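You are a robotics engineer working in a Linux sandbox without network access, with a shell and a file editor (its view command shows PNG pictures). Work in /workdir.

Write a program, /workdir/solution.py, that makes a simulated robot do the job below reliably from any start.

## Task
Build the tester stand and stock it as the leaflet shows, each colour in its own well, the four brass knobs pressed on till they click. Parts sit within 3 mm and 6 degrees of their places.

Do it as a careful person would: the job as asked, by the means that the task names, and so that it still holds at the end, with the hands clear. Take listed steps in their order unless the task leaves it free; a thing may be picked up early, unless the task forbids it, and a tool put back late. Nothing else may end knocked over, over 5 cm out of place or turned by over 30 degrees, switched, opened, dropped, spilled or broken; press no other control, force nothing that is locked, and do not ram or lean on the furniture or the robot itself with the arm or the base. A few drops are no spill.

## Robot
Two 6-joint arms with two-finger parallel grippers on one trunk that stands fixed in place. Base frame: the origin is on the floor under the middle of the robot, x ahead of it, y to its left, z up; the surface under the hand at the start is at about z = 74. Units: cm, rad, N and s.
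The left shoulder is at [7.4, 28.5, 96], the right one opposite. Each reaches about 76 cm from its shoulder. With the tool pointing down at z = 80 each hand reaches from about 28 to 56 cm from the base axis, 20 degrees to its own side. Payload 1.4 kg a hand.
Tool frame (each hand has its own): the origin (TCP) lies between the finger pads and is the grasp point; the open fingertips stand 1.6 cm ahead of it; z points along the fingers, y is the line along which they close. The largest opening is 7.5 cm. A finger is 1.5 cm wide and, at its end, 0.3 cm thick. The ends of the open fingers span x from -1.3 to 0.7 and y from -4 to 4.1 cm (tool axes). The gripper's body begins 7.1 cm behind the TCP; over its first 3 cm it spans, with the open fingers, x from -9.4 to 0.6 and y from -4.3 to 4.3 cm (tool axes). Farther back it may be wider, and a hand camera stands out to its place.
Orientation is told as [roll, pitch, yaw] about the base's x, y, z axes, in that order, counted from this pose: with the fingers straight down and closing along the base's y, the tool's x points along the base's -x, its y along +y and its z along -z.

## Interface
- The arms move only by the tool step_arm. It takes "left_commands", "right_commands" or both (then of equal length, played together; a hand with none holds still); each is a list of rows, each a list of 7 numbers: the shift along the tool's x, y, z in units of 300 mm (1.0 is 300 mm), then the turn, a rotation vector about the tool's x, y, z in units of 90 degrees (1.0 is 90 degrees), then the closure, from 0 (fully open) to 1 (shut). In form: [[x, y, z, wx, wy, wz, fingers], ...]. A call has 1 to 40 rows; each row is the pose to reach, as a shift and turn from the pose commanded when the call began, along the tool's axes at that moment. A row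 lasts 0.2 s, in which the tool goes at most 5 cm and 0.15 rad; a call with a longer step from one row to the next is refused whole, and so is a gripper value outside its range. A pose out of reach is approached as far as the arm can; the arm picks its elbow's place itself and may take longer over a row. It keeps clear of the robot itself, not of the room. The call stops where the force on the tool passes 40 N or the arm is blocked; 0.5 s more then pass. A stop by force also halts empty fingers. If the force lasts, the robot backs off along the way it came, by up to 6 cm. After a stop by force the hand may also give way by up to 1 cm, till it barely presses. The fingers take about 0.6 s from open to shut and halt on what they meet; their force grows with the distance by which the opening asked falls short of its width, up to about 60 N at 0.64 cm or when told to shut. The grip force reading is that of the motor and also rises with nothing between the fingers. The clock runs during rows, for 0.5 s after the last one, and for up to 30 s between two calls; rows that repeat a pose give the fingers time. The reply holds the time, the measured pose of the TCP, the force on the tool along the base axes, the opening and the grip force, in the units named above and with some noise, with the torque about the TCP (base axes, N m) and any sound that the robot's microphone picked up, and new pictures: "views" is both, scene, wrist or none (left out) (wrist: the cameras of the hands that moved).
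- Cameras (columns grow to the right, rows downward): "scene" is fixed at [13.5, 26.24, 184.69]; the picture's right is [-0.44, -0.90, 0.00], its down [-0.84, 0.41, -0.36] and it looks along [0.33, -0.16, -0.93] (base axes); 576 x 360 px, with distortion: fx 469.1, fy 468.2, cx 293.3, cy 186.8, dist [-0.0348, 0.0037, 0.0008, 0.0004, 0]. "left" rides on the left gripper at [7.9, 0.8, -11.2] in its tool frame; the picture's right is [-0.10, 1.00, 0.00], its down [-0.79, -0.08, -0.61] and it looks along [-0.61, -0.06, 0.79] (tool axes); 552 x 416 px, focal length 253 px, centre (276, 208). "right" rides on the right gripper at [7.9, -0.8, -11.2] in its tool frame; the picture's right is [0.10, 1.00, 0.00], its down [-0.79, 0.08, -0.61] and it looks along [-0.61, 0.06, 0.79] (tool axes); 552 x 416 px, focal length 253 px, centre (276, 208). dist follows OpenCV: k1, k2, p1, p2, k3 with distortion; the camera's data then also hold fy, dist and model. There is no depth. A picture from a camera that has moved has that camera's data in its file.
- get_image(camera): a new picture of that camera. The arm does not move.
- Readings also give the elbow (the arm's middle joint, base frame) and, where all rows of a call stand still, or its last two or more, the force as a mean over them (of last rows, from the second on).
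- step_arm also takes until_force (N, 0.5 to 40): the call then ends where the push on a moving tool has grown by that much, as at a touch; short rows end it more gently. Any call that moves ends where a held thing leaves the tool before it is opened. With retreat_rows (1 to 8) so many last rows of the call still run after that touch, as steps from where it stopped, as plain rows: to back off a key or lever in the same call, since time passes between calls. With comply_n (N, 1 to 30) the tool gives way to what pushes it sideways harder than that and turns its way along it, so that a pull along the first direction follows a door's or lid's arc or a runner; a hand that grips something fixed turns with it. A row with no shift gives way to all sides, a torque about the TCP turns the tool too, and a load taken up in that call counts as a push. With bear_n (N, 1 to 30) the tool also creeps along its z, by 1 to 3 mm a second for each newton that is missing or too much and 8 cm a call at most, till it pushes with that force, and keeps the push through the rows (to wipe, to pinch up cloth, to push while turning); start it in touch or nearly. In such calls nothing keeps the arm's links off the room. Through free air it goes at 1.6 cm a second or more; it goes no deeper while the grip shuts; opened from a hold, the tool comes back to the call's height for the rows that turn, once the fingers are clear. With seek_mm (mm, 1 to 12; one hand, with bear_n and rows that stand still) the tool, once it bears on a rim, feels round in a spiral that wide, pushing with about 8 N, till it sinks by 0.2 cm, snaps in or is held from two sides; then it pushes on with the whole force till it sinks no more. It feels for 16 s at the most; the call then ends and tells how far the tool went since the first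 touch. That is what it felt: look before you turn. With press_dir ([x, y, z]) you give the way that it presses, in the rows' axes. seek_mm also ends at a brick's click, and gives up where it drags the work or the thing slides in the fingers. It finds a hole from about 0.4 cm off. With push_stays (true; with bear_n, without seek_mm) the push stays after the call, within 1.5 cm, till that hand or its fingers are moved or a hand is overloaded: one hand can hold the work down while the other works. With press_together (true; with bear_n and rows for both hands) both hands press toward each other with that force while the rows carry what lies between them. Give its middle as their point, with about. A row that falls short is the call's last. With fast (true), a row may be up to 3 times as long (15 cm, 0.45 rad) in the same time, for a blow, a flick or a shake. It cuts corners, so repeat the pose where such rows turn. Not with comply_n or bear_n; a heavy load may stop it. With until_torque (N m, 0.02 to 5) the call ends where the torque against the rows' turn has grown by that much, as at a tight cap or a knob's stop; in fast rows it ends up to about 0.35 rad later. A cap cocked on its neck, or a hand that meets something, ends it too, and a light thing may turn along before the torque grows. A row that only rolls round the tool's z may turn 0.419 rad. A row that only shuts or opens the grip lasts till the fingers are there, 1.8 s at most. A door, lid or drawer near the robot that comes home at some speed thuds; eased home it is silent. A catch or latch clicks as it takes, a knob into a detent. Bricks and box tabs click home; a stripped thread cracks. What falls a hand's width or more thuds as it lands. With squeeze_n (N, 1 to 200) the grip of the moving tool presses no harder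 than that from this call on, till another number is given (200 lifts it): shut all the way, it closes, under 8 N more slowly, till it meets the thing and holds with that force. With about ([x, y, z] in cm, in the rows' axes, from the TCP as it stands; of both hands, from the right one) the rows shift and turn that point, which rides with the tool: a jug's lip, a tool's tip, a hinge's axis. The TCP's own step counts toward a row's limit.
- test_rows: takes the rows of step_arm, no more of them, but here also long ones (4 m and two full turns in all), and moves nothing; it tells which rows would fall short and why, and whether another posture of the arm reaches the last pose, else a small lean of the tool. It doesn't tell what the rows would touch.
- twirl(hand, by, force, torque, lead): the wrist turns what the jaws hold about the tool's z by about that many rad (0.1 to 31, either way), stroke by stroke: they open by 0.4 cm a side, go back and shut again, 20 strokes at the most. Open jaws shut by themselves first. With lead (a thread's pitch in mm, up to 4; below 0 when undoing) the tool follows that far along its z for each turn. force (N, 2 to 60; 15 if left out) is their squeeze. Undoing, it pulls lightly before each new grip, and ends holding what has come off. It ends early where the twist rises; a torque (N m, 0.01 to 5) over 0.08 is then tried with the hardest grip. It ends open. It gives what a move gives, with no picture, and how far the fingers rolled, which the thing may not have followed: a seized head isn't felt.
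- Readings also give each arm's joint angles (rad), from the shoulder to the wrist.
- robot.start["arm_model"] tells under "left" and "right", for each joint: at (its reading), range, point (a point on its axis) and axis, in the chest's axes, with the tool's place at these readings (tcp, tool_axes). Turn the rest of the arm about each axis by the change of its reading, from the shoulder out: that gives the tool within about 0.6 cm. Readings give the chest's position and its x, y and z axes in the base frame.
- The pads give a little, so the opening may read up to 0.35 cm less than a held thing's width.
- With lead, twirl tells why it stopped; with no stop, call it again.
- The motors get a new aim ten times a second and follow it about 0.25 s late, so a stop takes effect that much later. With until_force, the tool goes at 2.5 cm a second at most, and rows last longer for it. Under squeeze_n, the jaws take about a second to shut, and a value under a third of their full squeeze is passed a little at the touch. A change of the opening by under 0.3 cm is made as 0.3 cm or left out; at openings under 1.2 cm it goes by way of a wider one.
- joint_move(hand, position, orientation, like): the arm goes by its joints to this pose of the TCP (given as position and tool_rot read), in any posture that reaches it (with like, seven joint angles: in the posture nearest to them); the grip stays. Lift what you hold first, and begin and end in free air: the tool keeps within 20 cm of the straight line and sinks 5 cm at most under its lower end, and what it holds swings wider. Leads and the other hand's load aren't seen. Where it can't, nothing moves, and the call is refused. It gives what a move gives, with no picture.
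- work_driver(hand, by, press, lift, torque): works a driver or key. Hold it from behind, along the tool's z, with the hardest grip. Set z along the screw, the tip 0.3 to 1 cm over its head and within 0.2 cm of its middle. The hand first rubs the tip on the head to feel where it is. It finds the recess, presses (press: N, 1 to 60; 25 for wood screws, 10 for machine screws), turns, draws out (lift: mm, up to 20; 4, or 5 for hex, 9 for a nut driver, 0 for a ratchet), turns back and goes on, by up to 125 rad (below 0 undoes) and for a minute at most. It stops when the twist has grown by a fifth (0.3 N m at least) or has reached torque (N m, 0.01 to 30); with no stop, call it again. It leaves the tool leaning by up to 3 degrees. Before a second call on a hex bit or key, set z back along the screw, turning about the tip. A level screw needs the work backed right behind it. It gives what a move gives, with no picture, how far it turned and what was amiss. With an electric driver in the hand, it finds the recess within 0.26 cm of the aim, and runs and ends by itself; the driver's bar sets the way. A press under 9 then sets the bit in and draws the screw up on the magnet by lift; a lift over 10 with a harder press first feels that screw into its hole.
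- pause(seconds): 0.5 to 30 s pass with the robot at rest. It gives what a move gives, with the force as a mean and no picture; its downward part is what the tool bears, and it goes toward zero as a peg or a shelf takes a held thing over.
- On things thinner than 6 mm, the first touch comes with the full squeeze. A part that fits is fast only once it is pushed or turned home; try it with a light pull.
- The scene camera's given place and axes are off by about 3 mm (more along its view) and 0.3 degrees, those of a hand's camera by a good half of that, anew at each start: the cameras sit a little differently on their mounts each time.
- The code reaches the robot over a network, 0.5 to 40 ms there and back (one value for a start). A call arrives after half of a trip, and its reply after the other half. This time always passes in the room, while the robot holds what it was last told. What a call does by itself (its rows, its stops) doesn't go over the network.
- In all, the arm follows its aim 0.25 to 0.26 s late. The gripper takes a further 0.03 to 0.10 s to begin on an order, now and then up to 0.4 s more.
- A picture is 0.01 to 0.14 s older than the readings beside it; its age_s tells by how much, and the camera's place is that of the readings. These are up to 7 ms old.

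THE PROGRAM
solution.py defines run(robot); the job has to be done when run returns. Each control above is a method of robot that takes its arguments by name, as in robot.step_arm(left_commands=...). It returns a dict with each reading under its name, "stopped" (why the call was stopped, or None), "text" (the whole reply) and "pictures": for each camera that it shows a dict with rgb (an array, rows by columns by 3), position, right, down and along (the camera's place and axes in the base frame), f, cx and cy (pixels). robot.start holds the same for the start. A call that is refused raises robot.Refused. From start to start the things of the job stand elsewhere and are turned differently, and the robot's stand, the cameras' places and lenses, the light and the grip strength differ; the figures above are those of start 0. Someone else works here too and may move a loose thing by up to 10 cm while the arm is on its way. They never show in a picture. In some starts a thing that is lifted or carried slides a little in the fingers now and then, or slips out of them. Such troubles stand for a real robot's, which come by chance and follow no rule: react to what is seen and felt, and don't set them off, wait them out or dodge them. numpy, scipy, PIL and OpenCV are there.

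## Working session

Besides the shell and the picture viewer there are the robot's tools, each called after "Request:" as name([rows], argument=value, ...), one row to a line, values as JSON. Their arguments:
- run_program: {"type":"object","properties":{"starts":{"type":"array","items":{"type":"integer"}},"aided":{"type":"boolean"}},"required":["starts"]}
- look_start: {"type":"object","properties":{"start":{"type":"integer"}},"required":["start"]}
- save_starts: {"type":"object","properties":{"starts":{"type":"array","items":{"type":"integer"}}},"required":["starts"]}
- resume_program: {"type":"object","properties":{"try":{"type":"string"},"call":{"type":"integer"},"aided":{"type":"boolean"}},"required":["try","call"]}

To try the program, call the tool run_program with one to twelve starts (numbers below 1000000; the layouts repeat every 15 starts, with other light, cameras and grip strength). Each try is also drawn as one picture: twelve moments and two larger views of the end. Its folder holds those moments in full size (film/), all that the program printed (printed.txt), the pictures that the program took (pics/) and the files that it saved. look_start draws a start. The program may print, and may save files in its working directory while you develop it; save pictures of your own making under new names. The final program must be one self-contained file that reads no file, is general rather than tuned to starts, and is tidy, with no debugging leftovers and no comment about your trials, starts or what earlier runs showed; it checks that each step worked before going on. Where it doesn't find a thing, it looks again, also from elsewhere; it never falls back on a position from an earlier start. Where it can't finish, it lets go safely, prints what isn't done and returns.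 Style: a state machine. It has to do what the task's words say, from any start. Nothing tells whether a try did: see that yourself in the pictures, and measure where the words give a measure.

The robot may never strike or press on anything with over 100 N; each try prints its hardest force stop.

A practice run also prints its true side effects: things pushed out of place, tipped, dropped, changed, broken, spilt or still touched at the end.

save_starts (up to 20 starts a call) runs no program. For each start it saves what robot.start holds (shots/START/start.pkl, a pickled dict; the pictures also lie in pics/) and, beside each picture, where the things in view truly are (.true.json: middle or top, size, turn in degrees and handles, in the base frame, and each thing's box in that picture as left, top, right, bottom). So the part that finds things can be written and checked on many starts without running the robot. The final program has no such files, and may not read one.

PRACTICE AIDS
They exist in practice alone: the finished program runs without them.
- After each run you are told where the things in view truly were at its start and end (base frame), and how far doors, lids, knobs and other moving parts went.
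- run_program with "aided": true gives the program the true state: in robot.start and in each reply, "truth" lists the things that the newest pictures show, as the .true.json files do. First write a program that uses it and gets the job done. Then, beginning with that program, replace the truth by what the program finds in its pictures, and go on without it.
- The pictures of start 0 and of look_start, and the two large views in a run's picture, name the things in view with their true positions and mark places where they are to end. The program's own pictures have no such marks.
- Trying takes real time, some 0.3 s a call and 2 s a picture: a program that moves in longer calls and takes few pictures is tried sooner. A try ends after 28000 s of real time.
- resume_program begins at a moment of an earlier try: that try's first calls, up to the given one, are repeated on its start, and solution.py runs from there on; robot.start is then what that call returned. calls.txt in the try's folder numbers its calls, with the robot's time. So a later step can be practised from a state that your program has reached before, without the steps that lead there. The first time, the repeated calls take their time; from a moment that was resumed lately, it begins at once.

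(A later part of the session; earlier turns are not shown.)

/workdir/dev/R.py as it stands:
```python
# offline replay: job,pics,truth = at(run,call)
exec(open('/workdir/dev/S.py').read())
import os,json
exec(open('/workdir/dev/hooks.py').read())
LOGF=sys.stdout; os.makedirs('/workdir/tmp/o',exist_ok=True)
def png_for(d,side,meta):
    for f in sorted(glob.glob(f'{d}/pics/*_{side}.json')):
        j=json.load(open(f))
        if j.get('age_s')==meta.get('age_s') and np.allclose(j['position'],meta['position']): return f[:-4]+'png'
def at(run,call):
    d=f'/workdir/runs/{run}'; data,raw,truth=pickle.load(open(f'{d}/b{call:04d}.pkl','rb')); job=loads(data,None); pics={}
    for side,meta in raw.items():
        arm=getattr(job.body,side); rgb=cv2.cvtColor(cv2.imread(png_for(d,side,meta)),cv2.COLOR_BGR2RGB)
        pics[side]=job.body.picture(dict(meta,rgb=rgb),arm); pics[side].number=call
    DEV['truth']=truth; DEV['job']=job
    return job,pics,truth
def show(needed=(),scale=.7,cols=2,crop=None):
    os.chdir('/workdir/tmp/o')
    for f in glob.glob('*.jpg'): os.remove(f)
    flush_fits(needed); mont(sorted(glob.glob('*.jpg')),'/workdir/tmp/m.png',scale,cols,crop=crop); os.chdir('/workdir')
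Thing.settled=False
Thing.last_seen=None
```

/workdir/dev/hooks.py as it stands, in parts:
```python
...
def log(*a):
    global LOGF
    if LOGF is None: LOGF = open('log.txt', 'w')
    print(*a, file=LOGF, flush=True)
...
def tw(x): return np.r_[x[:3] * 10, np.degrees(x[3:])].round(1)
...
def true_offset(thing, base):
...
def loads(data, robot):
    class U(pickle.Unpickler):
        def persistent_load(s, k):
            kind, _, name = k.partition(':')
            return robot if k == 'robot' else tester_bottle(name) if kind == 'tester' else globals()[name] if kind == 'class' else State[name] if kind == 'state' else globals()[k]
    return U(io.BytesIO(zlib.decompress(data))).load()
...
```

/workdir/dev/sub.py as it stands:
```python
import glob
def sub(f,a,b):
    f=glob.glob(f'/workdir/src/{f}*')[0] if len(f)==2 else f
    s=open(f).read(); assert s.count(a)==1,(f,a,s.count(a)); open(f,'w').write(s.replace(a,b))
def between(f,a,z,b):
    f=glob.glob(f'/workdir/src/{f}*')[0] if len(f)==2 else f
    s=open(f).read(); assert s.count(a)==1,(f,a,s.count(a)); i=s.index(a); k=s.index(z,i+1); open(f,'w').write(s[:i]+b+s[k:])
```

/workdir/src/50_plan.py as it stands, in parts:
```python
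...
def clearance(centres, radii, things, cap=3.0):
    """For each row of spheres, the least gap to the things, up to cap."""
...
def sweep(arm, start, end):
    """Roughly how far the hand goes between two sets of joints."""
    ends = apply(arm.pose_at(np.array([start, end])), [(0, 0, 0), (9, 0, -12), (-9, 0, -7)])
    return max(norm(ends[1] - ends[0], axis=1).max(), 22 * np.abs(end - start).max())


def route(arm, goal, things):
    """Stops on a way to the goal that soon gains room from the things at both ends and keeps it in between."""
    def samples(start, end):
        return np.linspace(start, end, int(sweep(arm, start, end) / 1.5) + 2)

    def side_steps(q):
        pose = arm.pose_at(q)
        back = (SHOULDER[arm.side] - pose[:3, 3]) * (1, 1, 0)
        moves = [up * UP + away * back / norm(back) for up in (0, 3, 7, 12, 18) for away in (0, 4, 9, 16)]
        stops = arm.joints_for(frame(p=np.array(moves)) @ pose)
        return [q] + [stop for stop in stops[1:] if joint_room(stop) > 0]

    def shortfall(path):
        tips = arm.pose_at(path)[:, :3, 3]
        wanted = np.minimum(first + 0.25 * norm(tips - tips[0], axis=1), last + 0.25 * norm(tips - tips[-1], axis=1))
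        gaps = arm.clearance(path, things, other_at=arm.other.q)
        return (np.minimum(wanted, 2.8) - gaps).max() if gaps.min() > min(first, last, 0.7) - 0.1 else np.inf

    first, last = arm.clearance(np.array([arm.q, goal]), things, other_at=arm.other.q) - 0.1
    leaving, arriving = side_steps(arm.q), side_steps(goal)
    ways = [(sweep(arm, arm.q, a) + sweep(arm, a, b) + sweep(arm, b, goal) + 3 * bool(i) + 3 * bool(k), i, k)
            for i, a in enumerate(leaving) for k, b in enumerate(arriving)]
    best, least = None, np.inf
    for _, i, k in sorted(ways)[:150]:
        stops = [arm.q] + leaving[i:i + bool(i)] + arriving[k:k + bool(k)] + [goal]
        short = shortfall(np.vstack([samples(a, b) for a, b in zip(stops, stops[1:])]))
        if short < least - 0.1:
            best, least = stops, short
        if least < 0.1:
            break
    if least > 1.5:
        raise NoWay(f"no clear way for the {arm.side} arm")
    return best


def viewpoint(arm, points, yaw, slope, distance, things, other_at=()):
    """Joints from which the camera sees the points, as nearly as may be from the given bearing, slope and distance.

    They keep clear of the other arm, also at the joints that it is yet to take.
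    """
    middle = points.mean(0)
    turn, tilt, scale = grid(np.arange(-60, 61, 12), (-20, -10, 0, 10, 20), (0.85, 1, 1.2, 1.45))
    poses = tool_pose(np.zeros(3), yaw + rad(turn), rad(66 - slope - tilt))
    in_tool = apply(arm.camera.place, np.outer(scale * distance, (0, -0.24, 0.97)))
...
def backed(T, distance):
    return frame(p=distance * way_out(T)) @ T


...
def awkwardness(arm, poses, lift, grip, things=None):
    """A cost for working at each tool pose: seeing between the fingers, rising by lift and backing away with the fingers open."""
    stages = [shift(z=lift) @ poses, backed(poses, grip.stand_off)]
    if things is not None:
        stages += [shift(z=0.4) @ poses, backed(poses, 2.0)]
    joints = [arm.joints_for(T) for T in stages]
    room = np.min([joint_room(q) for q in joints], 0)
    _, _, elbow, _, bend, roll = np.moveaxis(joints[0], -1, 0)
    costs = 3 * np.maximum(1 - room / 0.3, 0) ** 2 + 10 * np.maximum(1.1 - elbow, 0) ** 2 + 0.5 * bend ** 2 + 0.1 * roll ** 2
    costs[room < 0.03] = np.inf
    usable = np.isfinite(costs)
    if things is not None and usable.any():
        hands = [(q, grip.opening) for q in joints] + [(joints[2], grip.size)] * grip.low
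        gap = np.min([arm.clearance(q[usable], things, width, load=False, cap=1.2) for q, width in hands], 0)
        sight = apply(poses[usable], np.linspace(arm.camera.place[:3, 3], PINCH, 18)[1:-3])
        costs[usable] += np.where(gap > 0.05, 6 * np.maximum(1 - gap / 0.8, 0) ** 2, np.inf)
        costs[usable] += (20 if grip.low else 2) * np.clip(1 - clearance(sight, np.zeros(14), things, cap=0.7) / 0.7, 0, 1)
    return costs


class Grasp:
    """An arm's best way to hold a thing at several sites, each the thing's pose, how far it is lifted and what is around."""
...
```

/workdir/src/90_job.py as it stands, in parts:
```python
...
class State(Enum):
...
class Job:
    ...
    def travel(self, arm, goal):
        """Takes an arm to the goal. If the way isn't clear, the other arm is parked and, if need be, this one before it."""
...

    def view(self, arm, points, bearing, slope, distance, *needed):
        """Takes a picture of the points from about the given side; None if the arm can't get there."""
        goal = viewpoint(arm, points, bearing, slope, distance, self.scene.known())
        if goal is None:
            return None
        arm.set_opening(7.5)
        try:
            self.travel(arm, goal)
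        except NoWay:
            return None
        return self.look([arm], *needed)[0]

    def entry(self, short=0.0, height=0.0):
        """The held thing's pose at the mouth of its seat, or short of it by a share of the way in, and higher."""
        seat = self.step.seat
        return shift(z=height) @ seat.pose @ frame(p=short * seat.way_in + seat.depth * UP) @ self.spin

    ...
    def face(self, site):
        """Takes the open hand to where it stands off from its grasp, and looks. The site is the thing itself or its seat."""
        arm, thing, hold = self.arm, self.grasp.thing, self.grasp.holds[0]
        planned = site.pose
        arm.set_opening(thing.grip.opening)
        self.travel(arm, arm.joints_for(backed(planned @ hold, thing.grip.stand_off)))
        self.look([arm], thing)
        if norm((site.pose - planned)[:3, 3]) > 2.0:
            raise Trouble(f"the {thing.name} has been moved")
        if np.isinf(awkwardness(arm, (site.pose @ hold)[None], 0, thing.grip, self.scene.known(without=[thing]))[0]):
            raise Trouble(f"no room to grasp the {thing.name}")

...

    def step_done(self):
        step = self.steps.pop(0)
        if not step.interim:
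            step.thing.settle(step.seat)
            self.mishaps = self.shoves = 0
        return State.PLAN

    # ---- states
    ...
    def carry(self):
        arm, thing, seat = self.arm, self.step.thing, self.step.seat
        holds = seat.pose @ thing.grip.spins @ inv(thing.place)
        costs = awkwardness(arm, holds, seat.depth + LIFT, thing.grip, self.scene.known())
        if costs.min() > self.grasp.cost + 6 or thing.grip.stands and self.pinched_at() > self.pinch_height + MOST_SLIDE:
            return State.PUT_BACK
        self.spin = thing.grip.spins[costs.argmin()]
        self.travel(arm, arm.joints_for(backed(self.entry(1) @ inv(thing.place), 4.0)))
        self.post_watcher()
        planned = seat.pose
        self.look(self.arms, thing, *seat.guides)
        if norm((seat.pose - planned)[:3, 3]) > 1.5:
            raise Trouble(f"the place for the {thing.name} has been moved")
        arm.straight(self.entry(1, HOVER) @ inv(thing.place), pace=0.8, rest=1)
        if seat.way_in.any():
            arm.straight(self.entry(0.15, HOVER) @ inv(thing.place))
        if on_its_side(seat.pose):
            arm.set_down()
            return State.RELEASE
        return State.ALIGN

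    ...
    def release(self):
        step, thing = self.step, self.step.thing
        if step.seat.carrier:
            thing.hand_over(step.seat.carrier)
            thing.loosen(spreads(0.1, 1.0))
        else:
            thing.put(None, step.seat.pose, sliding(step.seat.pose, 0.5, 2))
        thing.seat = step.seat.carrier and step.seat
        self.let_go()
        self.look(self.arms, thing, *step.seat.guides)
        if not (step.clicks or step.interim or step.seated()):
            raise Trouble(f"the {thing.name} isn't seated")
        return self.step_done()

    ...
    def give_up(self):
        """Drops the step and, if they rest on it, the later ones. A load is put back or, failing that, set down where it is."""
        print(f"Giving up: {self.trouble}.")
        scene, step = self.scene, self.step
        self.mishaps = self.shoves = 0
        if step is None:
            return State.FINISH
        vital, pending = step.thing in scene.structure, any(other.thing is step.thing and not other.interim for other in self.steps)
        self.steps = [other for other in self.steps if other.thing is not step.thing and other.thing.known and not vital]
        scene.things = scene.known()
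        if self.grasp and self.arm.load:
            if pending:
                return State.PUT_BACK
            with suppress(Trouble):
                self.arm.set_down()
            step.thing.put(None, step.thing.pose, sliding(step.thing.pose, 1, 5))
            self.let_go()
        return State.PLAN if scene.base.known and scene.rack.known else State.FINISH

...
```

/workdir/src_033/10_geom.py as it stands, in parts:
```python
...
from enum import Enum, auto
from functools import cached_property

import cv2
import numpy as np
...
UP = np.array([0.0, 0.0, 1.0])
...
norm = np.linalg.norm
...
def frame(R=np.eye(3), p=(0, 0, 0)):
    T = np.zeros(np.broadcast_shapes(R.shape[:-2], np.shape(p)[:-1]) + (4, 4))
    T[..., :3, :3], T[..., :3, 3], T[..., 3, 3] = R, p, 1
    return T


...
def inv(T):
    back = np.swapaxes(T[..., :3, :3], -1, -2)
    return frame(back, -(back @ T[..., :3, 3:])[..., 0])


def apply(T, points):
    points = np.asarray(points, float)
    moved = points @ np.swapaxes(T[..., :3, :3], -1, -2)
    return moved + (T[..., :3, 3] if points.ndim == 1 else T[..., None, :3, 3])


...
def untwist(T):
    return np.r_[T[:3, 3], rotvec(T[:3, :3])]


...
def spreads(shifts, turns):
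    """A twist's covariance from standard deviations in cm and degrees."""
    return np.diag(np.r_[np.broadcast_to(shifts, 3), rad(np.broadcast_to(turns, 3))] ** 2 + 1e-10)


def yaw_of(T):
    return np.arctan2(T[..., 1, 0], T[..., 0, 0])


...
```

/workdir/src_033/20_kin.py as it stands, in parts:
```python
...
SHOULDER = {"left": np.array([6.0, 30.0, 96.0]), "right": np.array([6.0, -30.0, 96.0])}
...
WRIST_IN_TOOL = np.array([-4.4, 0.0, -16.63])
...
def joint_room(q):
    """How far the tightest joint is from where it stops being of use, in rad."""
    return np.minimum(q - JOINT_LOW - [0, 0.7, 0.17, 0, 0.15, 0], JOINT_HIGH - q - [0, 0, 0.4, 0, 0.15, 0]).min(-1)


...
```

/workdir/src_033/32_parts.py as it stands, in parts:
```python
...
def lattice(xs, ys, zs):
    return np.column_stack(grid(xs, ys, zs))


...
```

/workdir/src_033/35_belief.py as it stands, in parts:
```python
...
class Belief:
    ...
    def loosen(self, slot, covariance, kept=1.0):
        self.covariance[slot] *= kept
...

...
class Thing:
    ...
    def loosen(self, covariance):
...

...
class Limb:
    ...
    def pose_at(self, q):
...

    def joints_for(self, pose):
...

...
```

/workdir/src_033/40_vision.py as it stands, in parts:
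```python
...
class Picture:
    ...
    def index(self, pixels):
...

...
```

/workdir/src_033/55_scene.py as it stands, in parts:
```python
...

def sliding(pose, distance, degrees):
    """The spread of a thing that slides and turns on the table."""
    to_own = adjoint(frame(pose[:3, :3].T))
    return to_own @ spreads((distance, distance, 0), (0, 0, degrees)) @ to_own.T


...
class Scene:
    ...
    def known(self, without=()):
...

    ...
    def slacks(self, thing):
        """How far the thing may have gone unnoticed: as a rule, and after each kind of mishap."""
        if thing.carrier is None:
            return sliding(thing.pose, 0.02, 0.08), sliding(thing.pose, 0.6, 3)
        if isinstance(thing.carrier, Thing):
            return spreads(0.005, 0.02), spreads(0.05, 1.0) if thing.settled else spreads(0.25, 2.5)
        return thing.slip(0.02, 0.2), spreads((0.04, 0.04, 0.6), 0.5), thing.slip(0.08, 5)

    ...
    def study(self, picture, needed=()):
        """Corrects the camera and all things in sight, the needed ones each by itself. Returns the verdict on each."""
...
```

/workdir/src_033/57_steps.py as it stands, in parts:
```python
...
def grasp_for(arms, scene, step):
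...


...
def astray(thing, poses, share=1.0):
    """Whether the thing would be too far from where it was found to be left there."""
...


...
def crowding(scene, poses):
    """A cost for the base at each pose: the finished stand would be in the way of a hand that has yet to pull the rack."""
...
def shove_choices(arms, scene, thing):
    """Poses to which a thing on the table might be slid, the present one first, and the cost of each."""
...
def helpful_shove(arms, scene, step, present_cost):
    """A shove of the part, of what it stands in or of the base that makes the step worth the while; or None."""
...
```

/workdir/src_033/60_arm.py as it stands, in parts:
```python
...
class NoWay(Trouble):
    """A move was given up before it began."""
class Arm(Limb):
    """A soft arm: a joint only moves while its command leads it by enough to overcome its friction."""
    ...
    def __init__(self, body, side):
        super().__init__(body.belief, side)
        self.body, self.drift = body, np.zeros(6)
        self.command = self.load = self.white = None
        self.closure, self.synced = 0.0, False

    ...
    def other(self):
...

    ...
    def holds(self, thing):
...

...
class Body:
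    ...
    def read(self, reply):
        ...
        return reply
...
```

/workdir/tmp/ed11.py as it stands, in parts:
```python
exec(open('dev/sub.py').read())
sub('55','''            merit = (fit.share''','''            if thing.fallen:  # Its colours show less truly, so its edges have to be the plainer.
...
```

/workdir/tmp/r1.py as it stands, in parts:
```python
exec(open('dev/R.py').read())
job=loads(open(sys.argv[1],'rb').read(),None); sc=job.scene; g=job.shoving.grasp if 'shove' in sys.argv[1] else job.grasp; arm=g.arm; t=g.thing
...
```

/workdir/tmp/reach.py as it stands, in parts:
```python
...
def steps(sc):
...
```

View /workdir/tmp/m.png

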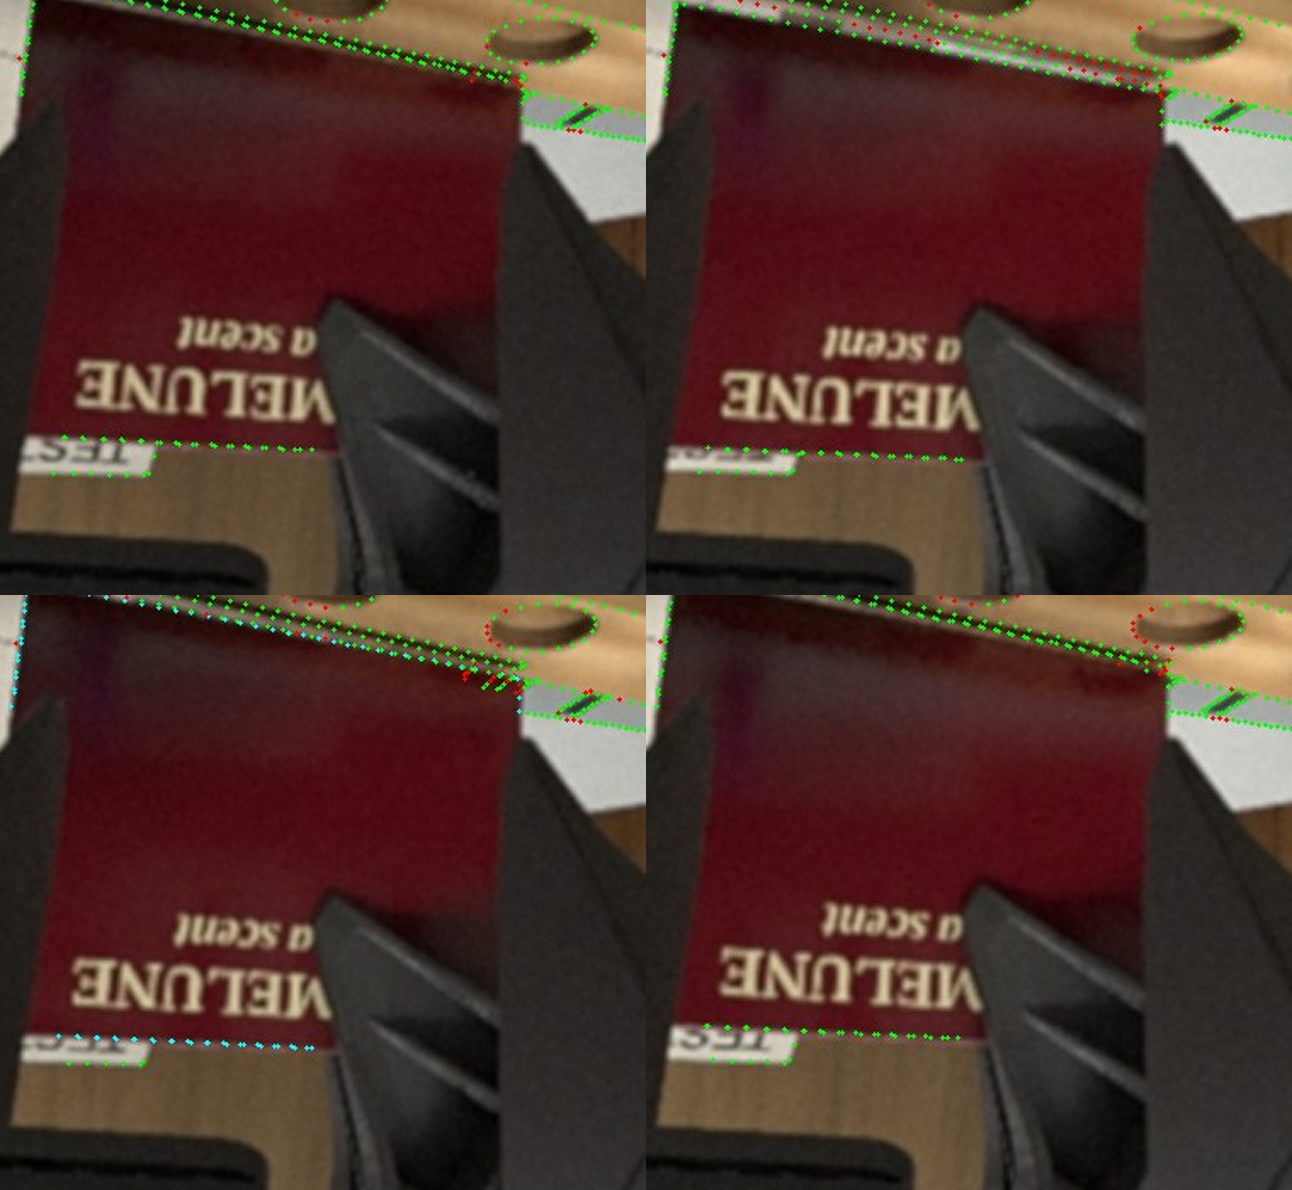

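```bash
cd /workdir && python3 - <<'E'
exec(open('dev/sub.py').read())
between('50','def route(arm, goal, things):','def viewpoint(','''def route(arm, goal, things):
    """Stops on a way to the goal that soon gains room from the things at both ends and keeps it in between."""
    def samples(start, end):
        return np.linspace(start, end, int(sweep(arm, start, end) / 1.5) + 2)

    def gaps_along(path):
        return arm.clearance(path, things, other_at=arm.other.q)

    def side_steps(q, asides):
        """The joints themselves and places to step back to from there, each with what that adds to the way."""
        pose = arm.pose_at(q)
        back = (SHOULDER[arm.side] - pose[:3, 3]) * (1, 1, 0)
        moves = lattice((0, 3, 7, 12, 18), (0, 4, 9, 16), asides)[1:] @ [UP, back / norm(back), np.cross(UP, back) / norm(back)]
        stops = [stop for stop in arm.joints_for(frame(p=moves) @ pose) if joint_room(stop) > 0]
        return [([], 0)] + [([stop], sweep(arm, q, stop) + 3) for stop in stops if gaps_along(samples(q, stop)).min() > narrowest]

    def shortfall(path):
        tips, gaps = arm.pose_at(path)[:, :3, 3], gaps_along(path)
        wanted = np.minimum(first + 0.25 * norm(tips - tips[0], axis=1), last + 0.25 * norm(tips - tips[-1], axis=1))
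        return (np.minimum(wanted, 2.8) - gaps).max() if gaps.min() > narrowest else np.inf

    def ways(asides):
        """The direct way, and then those by side steps, the shortest first."""
        yield [arm.q, goal]
        found = [([arm.q, *a, *b, goal], out + sweep(arm, [arm.q, *a][-1], [*b, goal][0]) + back)
                 for (a, out), (b, back) in product(side_steps(arm.q, asides), side_steps(goal, asides))]
        yield from [stops for stops, _ in sorted(found, key=lambda way: way[1])[::len(asides)][:150]]

    first, last = gaps_along(np.array([arm.q, goal])) - 0.1
    best, least, narrowest = None, np.inf, min(first, last, 0.7) - 0.1
    for asides in ((0,), (0, 5, -5)):
        for stops in ways(asides):
            short = shortfall(np.vstack([samples(a, b) for a, b in zip(stops, stops[1:])]))
            if short < least - 0.1:
                best, least = stops, short
            if least < 0.1:
                break
        if least < 1.5:
            return best
    raise NoWay(f"no clear way for the {arm.side} arm")


''')
sub('10','from functools import cached_property\n','from functools import cached_property\nfrom itertools import product\n')
sub('50','''    costs[room < 0.03] = np.inf
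''','''    for hold in arm.shunned:
        costs += 4 * (norm(apply(poses, WRIST_IN_TOOL) - apply(hold, WRIST_IN_TOOL), axis=-1) < 2.5)
    costs[room < 0.03] = np.inf
''')
sub('60','''        self.body, self.drift = body, np.zeros(6)
''','''        self.body, self.drift, self.shunned = body, np.zeros(6), []
''')
sub('90','''    def view(self, arm, points,''','''    def head_for(self, hold, distance):
        """Takes the working hand to where it stands off from a tool pose. One to which there is no way is shunned in this step."""
        try:
            self.travel(self.arm, self.arm.joints_for(backed(hold, distance)))
        except NoWay:
            self.arm.shunned.append(hold)
            raise

    def view(self, arm, points,''')
sub('90','self.travel(arm, arm.joints_for(backed(planned @ hold, thing.grip.stand_off)))','self.head_for(planned @ hold, thing.grip.stand_off)')
sub('90','self.travel(arm, arm.joints_for(backed(self.entry(1) @ inv(thing.place), 4.0)))','self.head_for(self.entry(1) @ inv(thing.place), 4.0)')
sub('90','''            self.mishaps = self.shoves = 0
        return State.PLAN
''','''            self.start_afresh()
        return State.PLAN
''')
sub('90','''    def step_done(self):''','''    def start_afresh(self):
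        self.mishaps = self.shoves = 0
        for arm in self.arms:
            arm.shunned.clear()

    def step_done(self):''')
sub('90','''        scene, step = self.scene, self.step
        self.mishaps = self.shoves = 0
''','''        scene, step = self.scene, self.step
        self.start_afresh()
''')
sub('55','''            return spreads(0.005, 0.02), spreads(0.05, 1.0) if thing.settled else spreads(0.25, 2.5)
''','''            return spreads(0.005, 0.02), LEANING if thing is self.board else spreads(0.05, 1.0) if thing.settled else spreads(0.25, 2.5)
''')
sub('55','''

def sliding(pose''','''LEANING = spreads((0.05, 0.15, 0.1), (0.5, 3.5, 0.3))


def sliding(pose''')
E
cat >> dev/R.py <<'E'
Arm.shunned=[]
E
cat > tmp/r2.py <<'E'
exec(open('dev/R.py').read())
import types
old=types.ModuleType('old'); old.__dict__.update(globals()); s=open('src_033/50_plan.py').read(); exec(s[s.index('def route('):s.index('def viewpoint(')],old.__dict__)
for f in sys.argv[1:]:
    job=loads(open(f,'rb').read(),None); sc=job.scene; g=job.shoving.grasp if 'shove' in f else job.grasp; arm=g.arm; t=g.thing
    arm.width=t.grip.opening; goal=arm.joints_for(backed(t.pose@g.holds[0],t.grip.stand_off)); out=[]
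    for r in (old.route,route):
        t0=time.time()
        try: st=r(arm,goal,sc.known()); out.append(f"{len(st)} {sum(sweep(arm,a,b) for a,b in zip(st,st[1:])):.1f} gap {min(arm.clearance(np.linspace(a,b,20),sc.known()).min() for a,b in zip(st,st[1:])):.2f} {time.time()-t0:.2f}s")
        except NoWay: out.append(f'noway {time.time()-t0:.2f}s')
    print(f[9:],*out,sep=' | ')
E
python3 tmp/r2.py runs/034_start52/s0355_shove.pkl runs/034_start52/s0364_shove.pkl runs/034_start52/s0312_pick.pkl runs/034_start57/s*_pick.pkl runs/034_start61/s*_shove.pkl
```

```text
start52/s0355_shove.pkl | noway 2.93s | 4 58.8 gap 0.61 0.85s
start52/s0364_shove.pkl | noway 3.10s | 4 44.2 gap 0.71 1.13s
start52/s0312_pick.pkl | noway 1.91s | 4 57.8 gap 0.39 3.15s
start57/s0027_pick.pkl | 2 45.9 gap 1.91 0.16s | 2 45.9 gap 1.91 0.04s
start57/s0065_pick.pkl | 4 49.8 gap 1.49 0.67s | 4 49.8 gap 1.49 0.47s
start57/s0097_pick.pkl | 4 57.2 gap 1.76 3.01s | 4 57.2 gap 1.76 1.37s
start57/s0125_pick.pkl | 3 59.6 gap 3.00 0.51s | 3 59.6 gap 3.00 0.28s
start57/s0168_pick.pkl | 3 60.1 gap 2.22 1.60s | 3 60.1 gap 2.22 1.53s
start57/s0208_pick.pkl | 3 44.5 gap 2.79 0.35s | 3 44.5 gap 2.79 0.61s
start57/s0242_pick.pkl | 3 31.6 gap 2.73 0.30s | 3 31.6 gap 2.73 0.75s
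start57/s0283_pick.pkl | 3 58.5 gap 1.92 0.48s | 3 58.5 gap 1.92 0.50s
start57/s0377_pick.pkl | 4 57.3 gap 1.70 0.46s | 4 57.3 gap 1.70 0.52s
start57/s0432_pick.pkl | noway 4.53s | noway 5.62s
start57/s0464_pick.pkl | 2 18.9 gap 2.89 0.48s | 2 18.9 gap 2.89 0.01s
start57/s0491_pick.pkl | 3 31.2 gap 2.08 0.44s | 3 31.2 gap 2.08 0.28s
start57/s0518_pick.pkl | 3 27.7 gap 2.39 0.22s | 3 27.7 gap 2.39 0.55s
start57/s0562_pick.pkl | 3 34.8 gap 2.67 0.49s | 3 34.8 gap 2.67 0.48s
start57/s0595_pick.pkl | 3 43.0 gap 2.75 0.34s | 3 43.0 gap 2.75 0.39s
start57/s0619_pick.pkl | 3 38.6 gap 1.07 0.92s | 3 38.6 gap 1.07 1.20s
start57/s0650_pick.pkl | 4 39.7 gap 0.88 0.87s | 4 39.7 gap 0.88 0.67s
start57/s0691_pick.pkl | 2 43.3 gap 1.21 0.10s | 2 43.3 gap 1.21 0.03s
start57/s0721_pick.pkl | 3 40.1 gap 1.07 0.22s | 3 40.1 gap 1.07 0.25s
start57/s0754_pick.pkl | 4 56.7 gap 0.77 1.40s | 4 56.7 gap 0.77 1.47s
start57/s0779_pick.pkl | 4 50.3 gap 1.26 1.20s | 4 50.3 gap 1.26 0.90s
start61/s0129_shove.pkl | 3 37.6 gap 3.00 0.19s | 3 37.6 gap 3.00 0.24s
start61/s0179_shove.pkl | 2 43.0 gap 0.01 0.25s | 2 43.0 gap 0.01 0.02s
start61/s0427_shove.pkl | 4 48.9 gap 2.87 0.94s | 4 48.9 gap 2.87 0.87s
start61/s0515_shove.pkl | 4 44.9 gap 1.98 0.63s | 4 44.9 gap 1.98 0.55s
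```

```bash
cd /workdir && cat > tmp/bd1.py <<'E'
exec(open('dev/R.py').read())
import re
SAVE_PICS=False; LOGF=open('/dev/null','w')
for d in sorted(glob.glob('runs/034_start*')+glob.glob('runs/031_start*')):
    L=open(d+'/log.txt').read()
    for m in re.finditer(r'RELEASE name board.*?pic c(\d+) ',L,re.S):
        c=int(m[1]); out=[]
        for mode in (0,1):
            try: job,pics,truth=at(d[5:],c)
            except Exception as e: out.append(str(e)); break
            sc=job.scene; b=sc.board
            LEANING=spreads((0.05, 0.15, 0.1), (0.5, 3.5, 0.3)) if mode else spreads(.25,2.5)
            v=[sc.study(pics[s],[b,sc.upper]).get(b) for s in ('left','right')]
            out.append(f"{v} {tw(untwist(inv(job.step.seat.pose)@b.pose))}")
        print(d[5:],c,*out,(true_offset(b,sc.base) or '')[:26],sep=' | ')
E
python3 tmp/bd1.py
```

```text
031_start16 | 367 | [True, True] [-1.1 -0.2  0.2 -0.   1.3 -1.7] | [True, True] [-1.1 -0.2  0.2 -0.   1.3 -1.7] | true [ 7.84  0.   16.4 ] z
031_start19 | 376 | [True, True] [ 0.7 -0.1 -0.   0.3 -0.   0.1] | [True, True] [ 0.7 -0.1 -0.   0.3 -0.   0.1] | true [ 7.63  0.07 16.3 ] z
031_start21 | 473 | [True, True] [ 2.4 -0.2 -0.6 -0.5  1.2  1.2] | [True, True] [ 2.4 -0.2 -0.6 -0.5  1.2  1.2] | true [ 8.06  0.12 16.3 ] z
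031_start23 | 369 | [True, True] [ 2.3 -0.4  0.   0.1  4.7  2. ] | [True, True] [ 1.8 -0.4  0.1  0.1  4.9  2. ] | true [ 8.01 -0.02 16.3 ] z
031_start30 | 394 | [True, True] [-0.8 -0.7  0.8 -0.2 -1.5 -0.2] | [True, True] [-0.8 -0.7  0.8 -0.2 -1.5 -0.2] | true [ 7.12 -0.13 16.3 ] z
031_start31 | 384 | [True, True] [ 0.4 -0.5  0.1  0.   4.  -0.3] | [True, True] [ 0.4 -0.5  0.1  0.   4.  -0.3] | true [ 8.06 -0.08 16.3 ] z
031_start32 | 366 | [True, True] [ 1.9  0.6 -0.7  0.5  2.8  0.4] | [True, True] [ 1.9  0.6 -0.7  0.5  2.8  0.4] | true [ 7.96  0.03 16.3 ] z
031_start33 | 416 | [True, True] [-0.7  0.3  0.   0.   3.5  0.2] | [True, True] [-0.7  0.3  0.   0.   3.5  0.2] | true [ 8.11 -0.02 16.3 ] z
031_start35 | 353 | [True, True] [ 0.4 -0.6  0.1 -0.   4.3 -0.1] | [True, True] [ 0.4 -0.6  0.1 -0.   4.3 -0.1] | true [ 8.16 -0.1  16.3 ] z
031_start37 | 364 | [True, True] [ 0.8 -0.1 -0.7  0.3  2.7  0.1] | [True, True] [ 0.8 -0.1 -0.7  0.3  2.7  0.1] | true [ 7.9  -0.06 16.3 ] z
031_start39 | 356 | [True, True] [-0.2 -0.5  0.3 -0.2 -3.9 -0.1] | [True, True] [-0.2 -0.5  0.3 -0.2 -3.9 -0.1] | true [ 7.12 -0.13 16.3 ] z
031_start40 | 368 | [True, True] [ 0.4 -0.2  0.2  0.4  0.1 -0.2] | [True, True] [ 0.4 -0.2  0.2  0.4  0.1 -0.2] | true [ 7.73  0.03 16.3 ] z
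034_start51 | 351 | [True, True] [ 0.6  0.8 -0.3  0.5  2.2 -0. ] | [True, True] [ 0.6  0.8 -0.3  0.5  2.2 -0. ] | true [ 7.8   0.14 16.4 ] z
034_start52 | 355 | [True, True] [-0.2 -0.1 -0.8  0.7  0.1 -0.3] | [True, True] [-0.2 -0.1 -0.8  0.7  0.1 -0.3] | true [ 7.68 -0.17 16.3 ] z
034_start53 | 387 | [True, True] [ 1.1  0.2  0.1 -0.1  4.6  1. ] | [True, True] [ 1.1  0.2  0.1 -0.1  4.6  1. ] | true [ 8.02  0.08 16.3 ] z
034_start54 | 371 | [True, True] [-1.9  0.2 -0.1  0.4 -0.3 -2.2] | [True, True] [-1.9  0.2 -0.1  0.4 -0.3 -2.2] | true [ 7.62 -0.1  16.3 ] z
034_start55 | 362 | [True, True] [ 0.  -0.5  0.   0.2 -4.3  0. ] | [True, True] [ 0.  -0.5  0.   0.2 -4.3  0. ] | true [ 7.22 -0.16 16.3 ] z
034_start56 | 375 | [True, True] [ 0.5  0.7 -0.1 -0.  -0.1  0. ] | [True, True] [ 0.5  0.7 -0.1 -0.  -0.1  0. ] | true [ 7.65  0.07 16.3 ] z
034_start57 | 412 | [True, True] [ 0.4  0.1 -0.3  0.4 -0.1 -0.1] | [True, True] [ 0.4  0.1 -0.3  0.4 -0.1 -0.1] | true [ 7.61 -0.03 16.3 ] z
034_start58 | 356 | [True, True] [ 4.9 -0.5 -0.6  0.8  5.   4.1] | [True, True] [-0.1  0.8  0.1 -0.1  4.7  0. ] | true [ 8.01  0.05 16.3 ] z
034_start58 | 396 | [True, True] [ 1.2  0.9 -0.6  0.3 -0.  -0.2] | [True, True] [ 1.2  0.9 -0.6  0.3 -0.  -0.2] | true [ 7.6   0.01 16.3 ] z
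034_start59 | 381 | [True, True] [-0.2 -0.4  0.1  0.2  0.3  0.1] | [True, True] [-0.2 -0.4  0.1  0.2  0.3  0.1] | true [ 7.65 -0.09 16.3 ] z
034_start60 | 366 | [True, True] [ 0.3  0.6 -0.1  0.1  0.   0.1] | [True, True] [ 0.3  0.6 -0.1  0.1  0.   0.1] | true [ 7.51 -0.01 16.3 ] z
034_start61 | 515 | [True, True] [ 0.9  0.1 -0.3  0.3  4.5 -0.2] | [True, True] [ 0.9  0.1 -0.3  0.3  4.5 -0.2] | true [ 8.07 -0.06 16.3 ] z
034_start62 | 352 | [True, True] [ 1.6 -0.2 -0.7  0.5  3.1  0.4] | [True, True] [ 1.6 -0.2 -0.7  0.5  3.1  0.4] | true [ 8.05 -0.08 16.3 ] z
```

```bash
cd /workdir && ls runs/034_start52 | grep -v "^[bos][0-9]" ; grep -A25 "c121 t.* PLAN" runs/034_start52/log.txt | cut -c1-200
```

```text
calls.txt
film
film.png
log.txt
pics
printed.txt
rec.pkl
solution.py
== c121 t273 PLAN slotted shelf (17)
     error slotted shelf [-11.7 376.9 -98.    0.    0.   -4.8] [38.96  4.79]
     left cost 0.0 pinch [-6.6  13.05  2.8 ] pitch 15 cpu 1.1 shove base [-64.7  -6.2   0.   -0.    0.   -6. ]
== c121 t273 SHOVE slotted shelf (17)
  c122 278.8 r travel.follow n16 dq[-933 -177 -264  801 -451 -597] p[ 28.96 -29.84 100.79] w7.49 F[0.2, 0.3, -2.9] 
  c123 285.2 l travel.follow n28 dq[  50 -356  702 -536 -242 1626] p[39.74 13.79 81.96] w5.4 F[-0.7, 0.0, 1.3] 
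   pic c124 l: base 0.90/496/1.3 [ 0.1  1.4 -0.5 -0.2  0.3 -0.2]
      true [0.  0.  1.2] z[74.0, 76.4] yaw0 est [0.  0.  1.2] yaw-0.0
  c125 288.5 l straight.follow n7 dq[   7  118    9 -115    0   21] p[40.22 13.64 77.71] w5.4 F[-5.4, 1.6, 1.5] 
  c126 app 012345 left[ 3  2 -5  8 -4  3] [0.5 1.7 0.1] drift[ 2  1 -2 -3  1  0]
   pic c127 l: base 0.91/292/0.7 [-0.7 -0.3  0.  -0.   0.  -0. ]
      true [0.  0.  1.2] z[74.0, 76.4] yaw0 est [0.  0.  1.2] yaw-0.0
     miss 0.7 [ 0.1  0.9 -0.2 -0.1  0.2  0.1] h-0.02
  c128 293.5 l shut.rest n6 dq[ 1 -1  1  4  2  7] p[40.4  13.82 77.44] w3.88 F[-0.7, 0.6, 0.7] 
  c129 294.6 l drag n3 dq[ -7 -23  42 -50   0   4] p[40.29 13.86 77.43] w3.84 F[6.6, -2.6, -2.5] 
  c130 295.8 l drag n3 dq[ -2 -28  54 -53   2  -2] p[39.89 13.94 77.42] w3.88 F[8.3, -2.3, -5.8] 
  c131 297.1 l drag n3 dq[-11 -34  50 -12  -5 -13] p[38.69 14.05 77.55] w3.8 F[8.6, -3.1, -5.1] 
  c132 298.2 l drag n3 dq[ -9 -23  38  -8   1   6] p[37.68 14.19 77.54] w3.8 F[9.1, -2.2, -4.9] 
  c133 299.4 l drag n3 dq[-16 -35  51  11  -3  35] p[35.9  14.66 77.61] w3.84 F[8.0, -0.7, -5.4] 
  c134 300.5 l drag n3 dq[-3  5 -8 18  3 17] p[35.71 14.72 77.65] w3.84 F[1.0, 3.5, -0.4] 
  c135 301.7 l drag n3 dq[0 0 0 0 1 3] p[35.71 14.72 77.65] w3.84 F[4.8, 0.8, 3.6] 
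  c136 302.6 l let_go.rest n2 dq[  3   0  -2  -5  -7 -22] p[35.89 14.61 77.7 ] w3.8 F[-1.5, 0.1, 0.9] 
  c137 303.8 l let_go.rest n3 dq[ 0  0  0  0 -2  1] p[35.92 14.64 77.7 ] w5.4 F[-0.3, 0.3, 0.8] 
  c138 305.8 l straight.follow n7 dq[  -2 -125  -32  163    0  -10] p[35.32 14.89 81.94] w5.4 F[1.0, 1.4, -3.9] 
   pic c139 l: base 0.88/519/1.9 [ 8.8  2.8 -0.4 -0.2  0.3  3. ]
      true [-0.   0.   1.2] z[74.0, 76.4] yaw0 est [-0.  -0.   1.2] yaw0.0
```

View /workdir/start0/pics/000_scene.png

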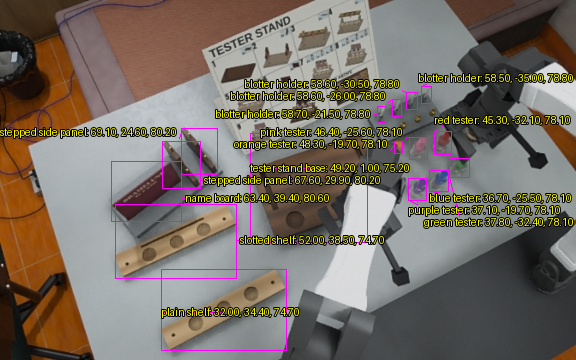

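```bash
cd /workdir && python3 - <<'E'
exec(open('dev/sub.py').read())
sub('90','thing.loosen(spreads(0.1, 1.0))','thing.loosen(LEANING if thing is self.scene.board else spreads(0.1, 1.0))')
E
cat > tmp/r3.py <<'E'
exec(open('dev/R.py').read())
LOGF=open('/dev/null','w')
job=loads(open(sys.argv[1],'rb').read(),None); sc=job.scene; st=job.steps[0]; arms=job.arms
print(grasp_for(arms,sc,st).cost, sc.upper.pose[:2,3], np.degrees(yaw_of(sc.upper.pose)))
for arm in arms:
    for site in st.sites: print(arm.side, Grasp(arm,st.thing,[(*site,sc.known(without=[st.thing]))]).cost)
_S=Shove
class Shove(_S):
    def __init__(s,a,c,t,p):
        _S.__init__(s,a,c,t,p); b=t.place; t.place=p; g=grasp_for(a,c,st); t.place=b
        print(t.name,tw(untwist(inv(t.pose)@p)),'grasp',round(s.grasp.cost,1),'then',round(g.cost,1))
sh=helpful_shove(arms,sc,st,np.inf)
P,c=shove_choices(arms,sc,sc.upper); print(len(P))
for p,k in sorted(zip(P,c),key=lambda x:x[1])[:14]:
    b=sc.upper.place; sc.upper.place=p; g=grasp_for(arms,sc,st).cost; sc.upper.place=b
    print((p[:2,3]-b[:2,3]).round(1),np.degrees(yaw_of(p)-yaw_of(b)).round(),round(k,1),round(g,1))
E
python3 tmp/r3.py runs/034_start52/s0121_plan.pkl
```

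```text
inf [54.12 37.26] -10.256807514207589
left 0.15739204478751312
left 1.8312277938644153
right inf
right 0.8045168072812362
base [-64.7  -6.2   0.   -0.    0.   -6. ] grasp 0.0 then 2.3
248
[0. 0.] 0.0 0.0 inf
[0. 0.] -6.0 2.4 inf
[0. 0.] 6.0 2.4 8.7
[ 0.  -1.5] 0.0 2.5 inf
[0.  1.5] 0.0 2.5 inf
[-2.  0.] 0.0 2.5 7.3
[ 0.  -1.5] -6.0 2.6 inf
[0.  1.5] -6.0 2.6 inf
[-2.   1.5] 0.0 2.6 8.5
[-2.  -1.5] 0.0 2.6 5.9
[ 0.  -1.5] 6.0 2.6 7.5
[0. 0.] 14.0 2.6 4.6
[-2.  0.] -6.0 2.6 10.0
[0.  1.5] 6.0 2.6 inf
```

```bash
cd /workdir && cat >> tmp/r3.py <<'E'
print('home',sc.base.home[:2,3],sc.base.pose[:2,3],sc.base.shoved)
P,c=shove_choices(arms,sc,sc.base)
for p,k in sorted(zip(P,c),key=lambda x:x[1])[:24]:
    b=sc.base.place; print((p[:2,3]-b[:2,3]).round(1),np.degrees(yaw_of(p)-yaw_of(b)).round(),round(k,1),astray(sc.base,p),crowding(sc,p[None]))
E
python3 tmp/r3.py runs/034_start52/s0121_plan.pkl | tail -25; grep -n "?base\|TROUBLE\|==.*SHOVE" runs/034_start52/log.txt | head -8 | cut -c1-200; grep "base" runs/034_start52/log.txt | head -12 | cut -c1-200
```

```text
home [43.51 -0.76] [45.96  0.19] False
[0. 0.] 0.0 0.0 False [0.]
[0.  1.5] 0.0 2.2 False [0.]
[ 0.  -1.5] 0.0 2.2 False [0.]
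[-2.  0.] 0.0 2.3 False [0.]
[0. 0.] -6.0 2.3 False [0.]
[0. 0.] 6.0 2.3 False [0.]
[-2.   1.5] 0.0 2.3 False [0.]
[-2.  -1.5] 0.0 2.3 False [0.]
[-3.8  0. ] 0.0 2.5 False [0.]
[0.  1.5] -6.0 2.5 False [0.]
[ 0.  -1.5] -6.0 2.5 False [0.]
[0.  1.5] 6.0 2.5 False [0.]
[ 0.  -1.5] 6.0 2.5 False [0.]
[-3.8  1.5] 0.0 2.5 False [0.]
[-3.8 -1.5] 0.0 2.5 False [0.]
[-2.  0.] -6.0 2.6 False [0.]
[-2.  0.] 6.0 2.6 False [0.]
[-2.   1.5] -6.0 2.6 False [0.]
[-2.  -1.5] -6.0 2.6 False [0.]
[-2.   1.5] 6.0 2.6 False [0.]
[-2.  -1.5] 6.0 2.6 False [0.]
[0. 0.] -14.0 2.7 False [0.]
[0. 0.] 14.0 2.7 False [0.]
[-3.8  0. ] -6.0 2.8 False [0.]
8:   pic c5 l: ?base 0.99/379/1.3; ?rack 0.86/621/5.8; ?slotted 0.95/281/0.9; ?plain s 1.00/290/1.0; ?easel 0.96/198/5.0
205:== c121 t273 SHOVE slotted shelf (17)
476:== c289 t607 SHOVE name board (12)
507:== c313 t654 RECOVER name board (12) TROUBLE no clear way for the left arm
580:== c355 t756 SHOVE green tester (11)
584:== c358 t774 RECOVER green tester (11) TROUBLE no clear way for the left arm
592:== c364 t787 SHOVE green tester (11)
596:== c367 t801 RECOVER green tester (11) TROUBLE no clear way for the left arm
   pic c5 l: ?base 0.99/379/1.3; ?rack 0.86/621/5.8; ?slotted 0.95/281/0.9; ?plain s 1.00/290/1.0; ?easel 0.96/198/5.0
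   pic c8 r: !base 0.99/128/5.3; easel 0.92/228/3.9; !blue te 0.48/48/3.6; pink te 0.86/125/3.7
   pic c36 l: base 1.00/60/1.3 [ 0.2 -1.7  1.  -0.4 -0.1  0.1]; side pa 0.96/112/1.7 [ 0.6 -0.7 -0.  -0.4 -0.4 -0.3]
   pic c36 r: base 0.97/192/1.3 [ 3.3 -0.3 -0.6  0.1 -0.2 -0.1]; side pa 0.87/147/0.3 [-0.2  0.2  0.1  0.1  0.2 -0. ]
   pic c43 l: base 0.99/79/1.1 [-0.3  0.3  1.1 -0.1  0.1 -0. ]; side pa 0.94/111/0.4 [ 0.1  0.1 -0.   0.1 -0.2 -0.1]
   pic c43 r: base 0.91/215/0.4 [-0.5  0.2  0.3  0.1 -0.   0.1]; side pa 0.90/147/0.2 [-0.1 -0.1  0.1  0.   0.   0. ]
   pic c50 l: base 1.00/92/1.6 [-1.5  0.1 -0.6 -0.1  0.2 -0.1]; side pa 0.87/89/0.4 [ 0.3 -0.1  0.1 -0.1 -0.2 -0.1]
   pic c50 r: base 0.93/181/0.9 [-0.1 -0.5 -0.5 -0.   0.1 -0. ]; side pa 0.87/107/0.2 [-0.2 -0.   0.1  0.   0.2 -0. ]
   pic c54 l: base 0.98/84/1.1 [-0.3  0.2  1.2 -0.1  0.  -0. ]; side pa 0.93/153/0.8 [ 0.7 -0.1 -0.3 -0.8 -0.   0.2]
   pic c54 r: base 0.95/227/1.2 [-0.3 -0.4 -0.9 -0.1 -0.   0. ]; side pa 0.78/158/0.4 [-0.4 -0.   0.1 -0.   0.  -0.1]
   pic c66 l: base 0.88/162/0.8 [-0.5  0.7 -0.3  0.1 -0.2 -0.1]; side pa 1.00/57/1.2 [-0.2 -0.3  0.  -0.1  0.3 -0.3]
   pic c66 r: base 1.00/204/1.6 [ 2.5  1.   0.9  0.3 -0.1  0.1]; side pa 0.87/133/1.0 [-0.4  0.7  0.   0.1 -0.3 -0. ]
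```

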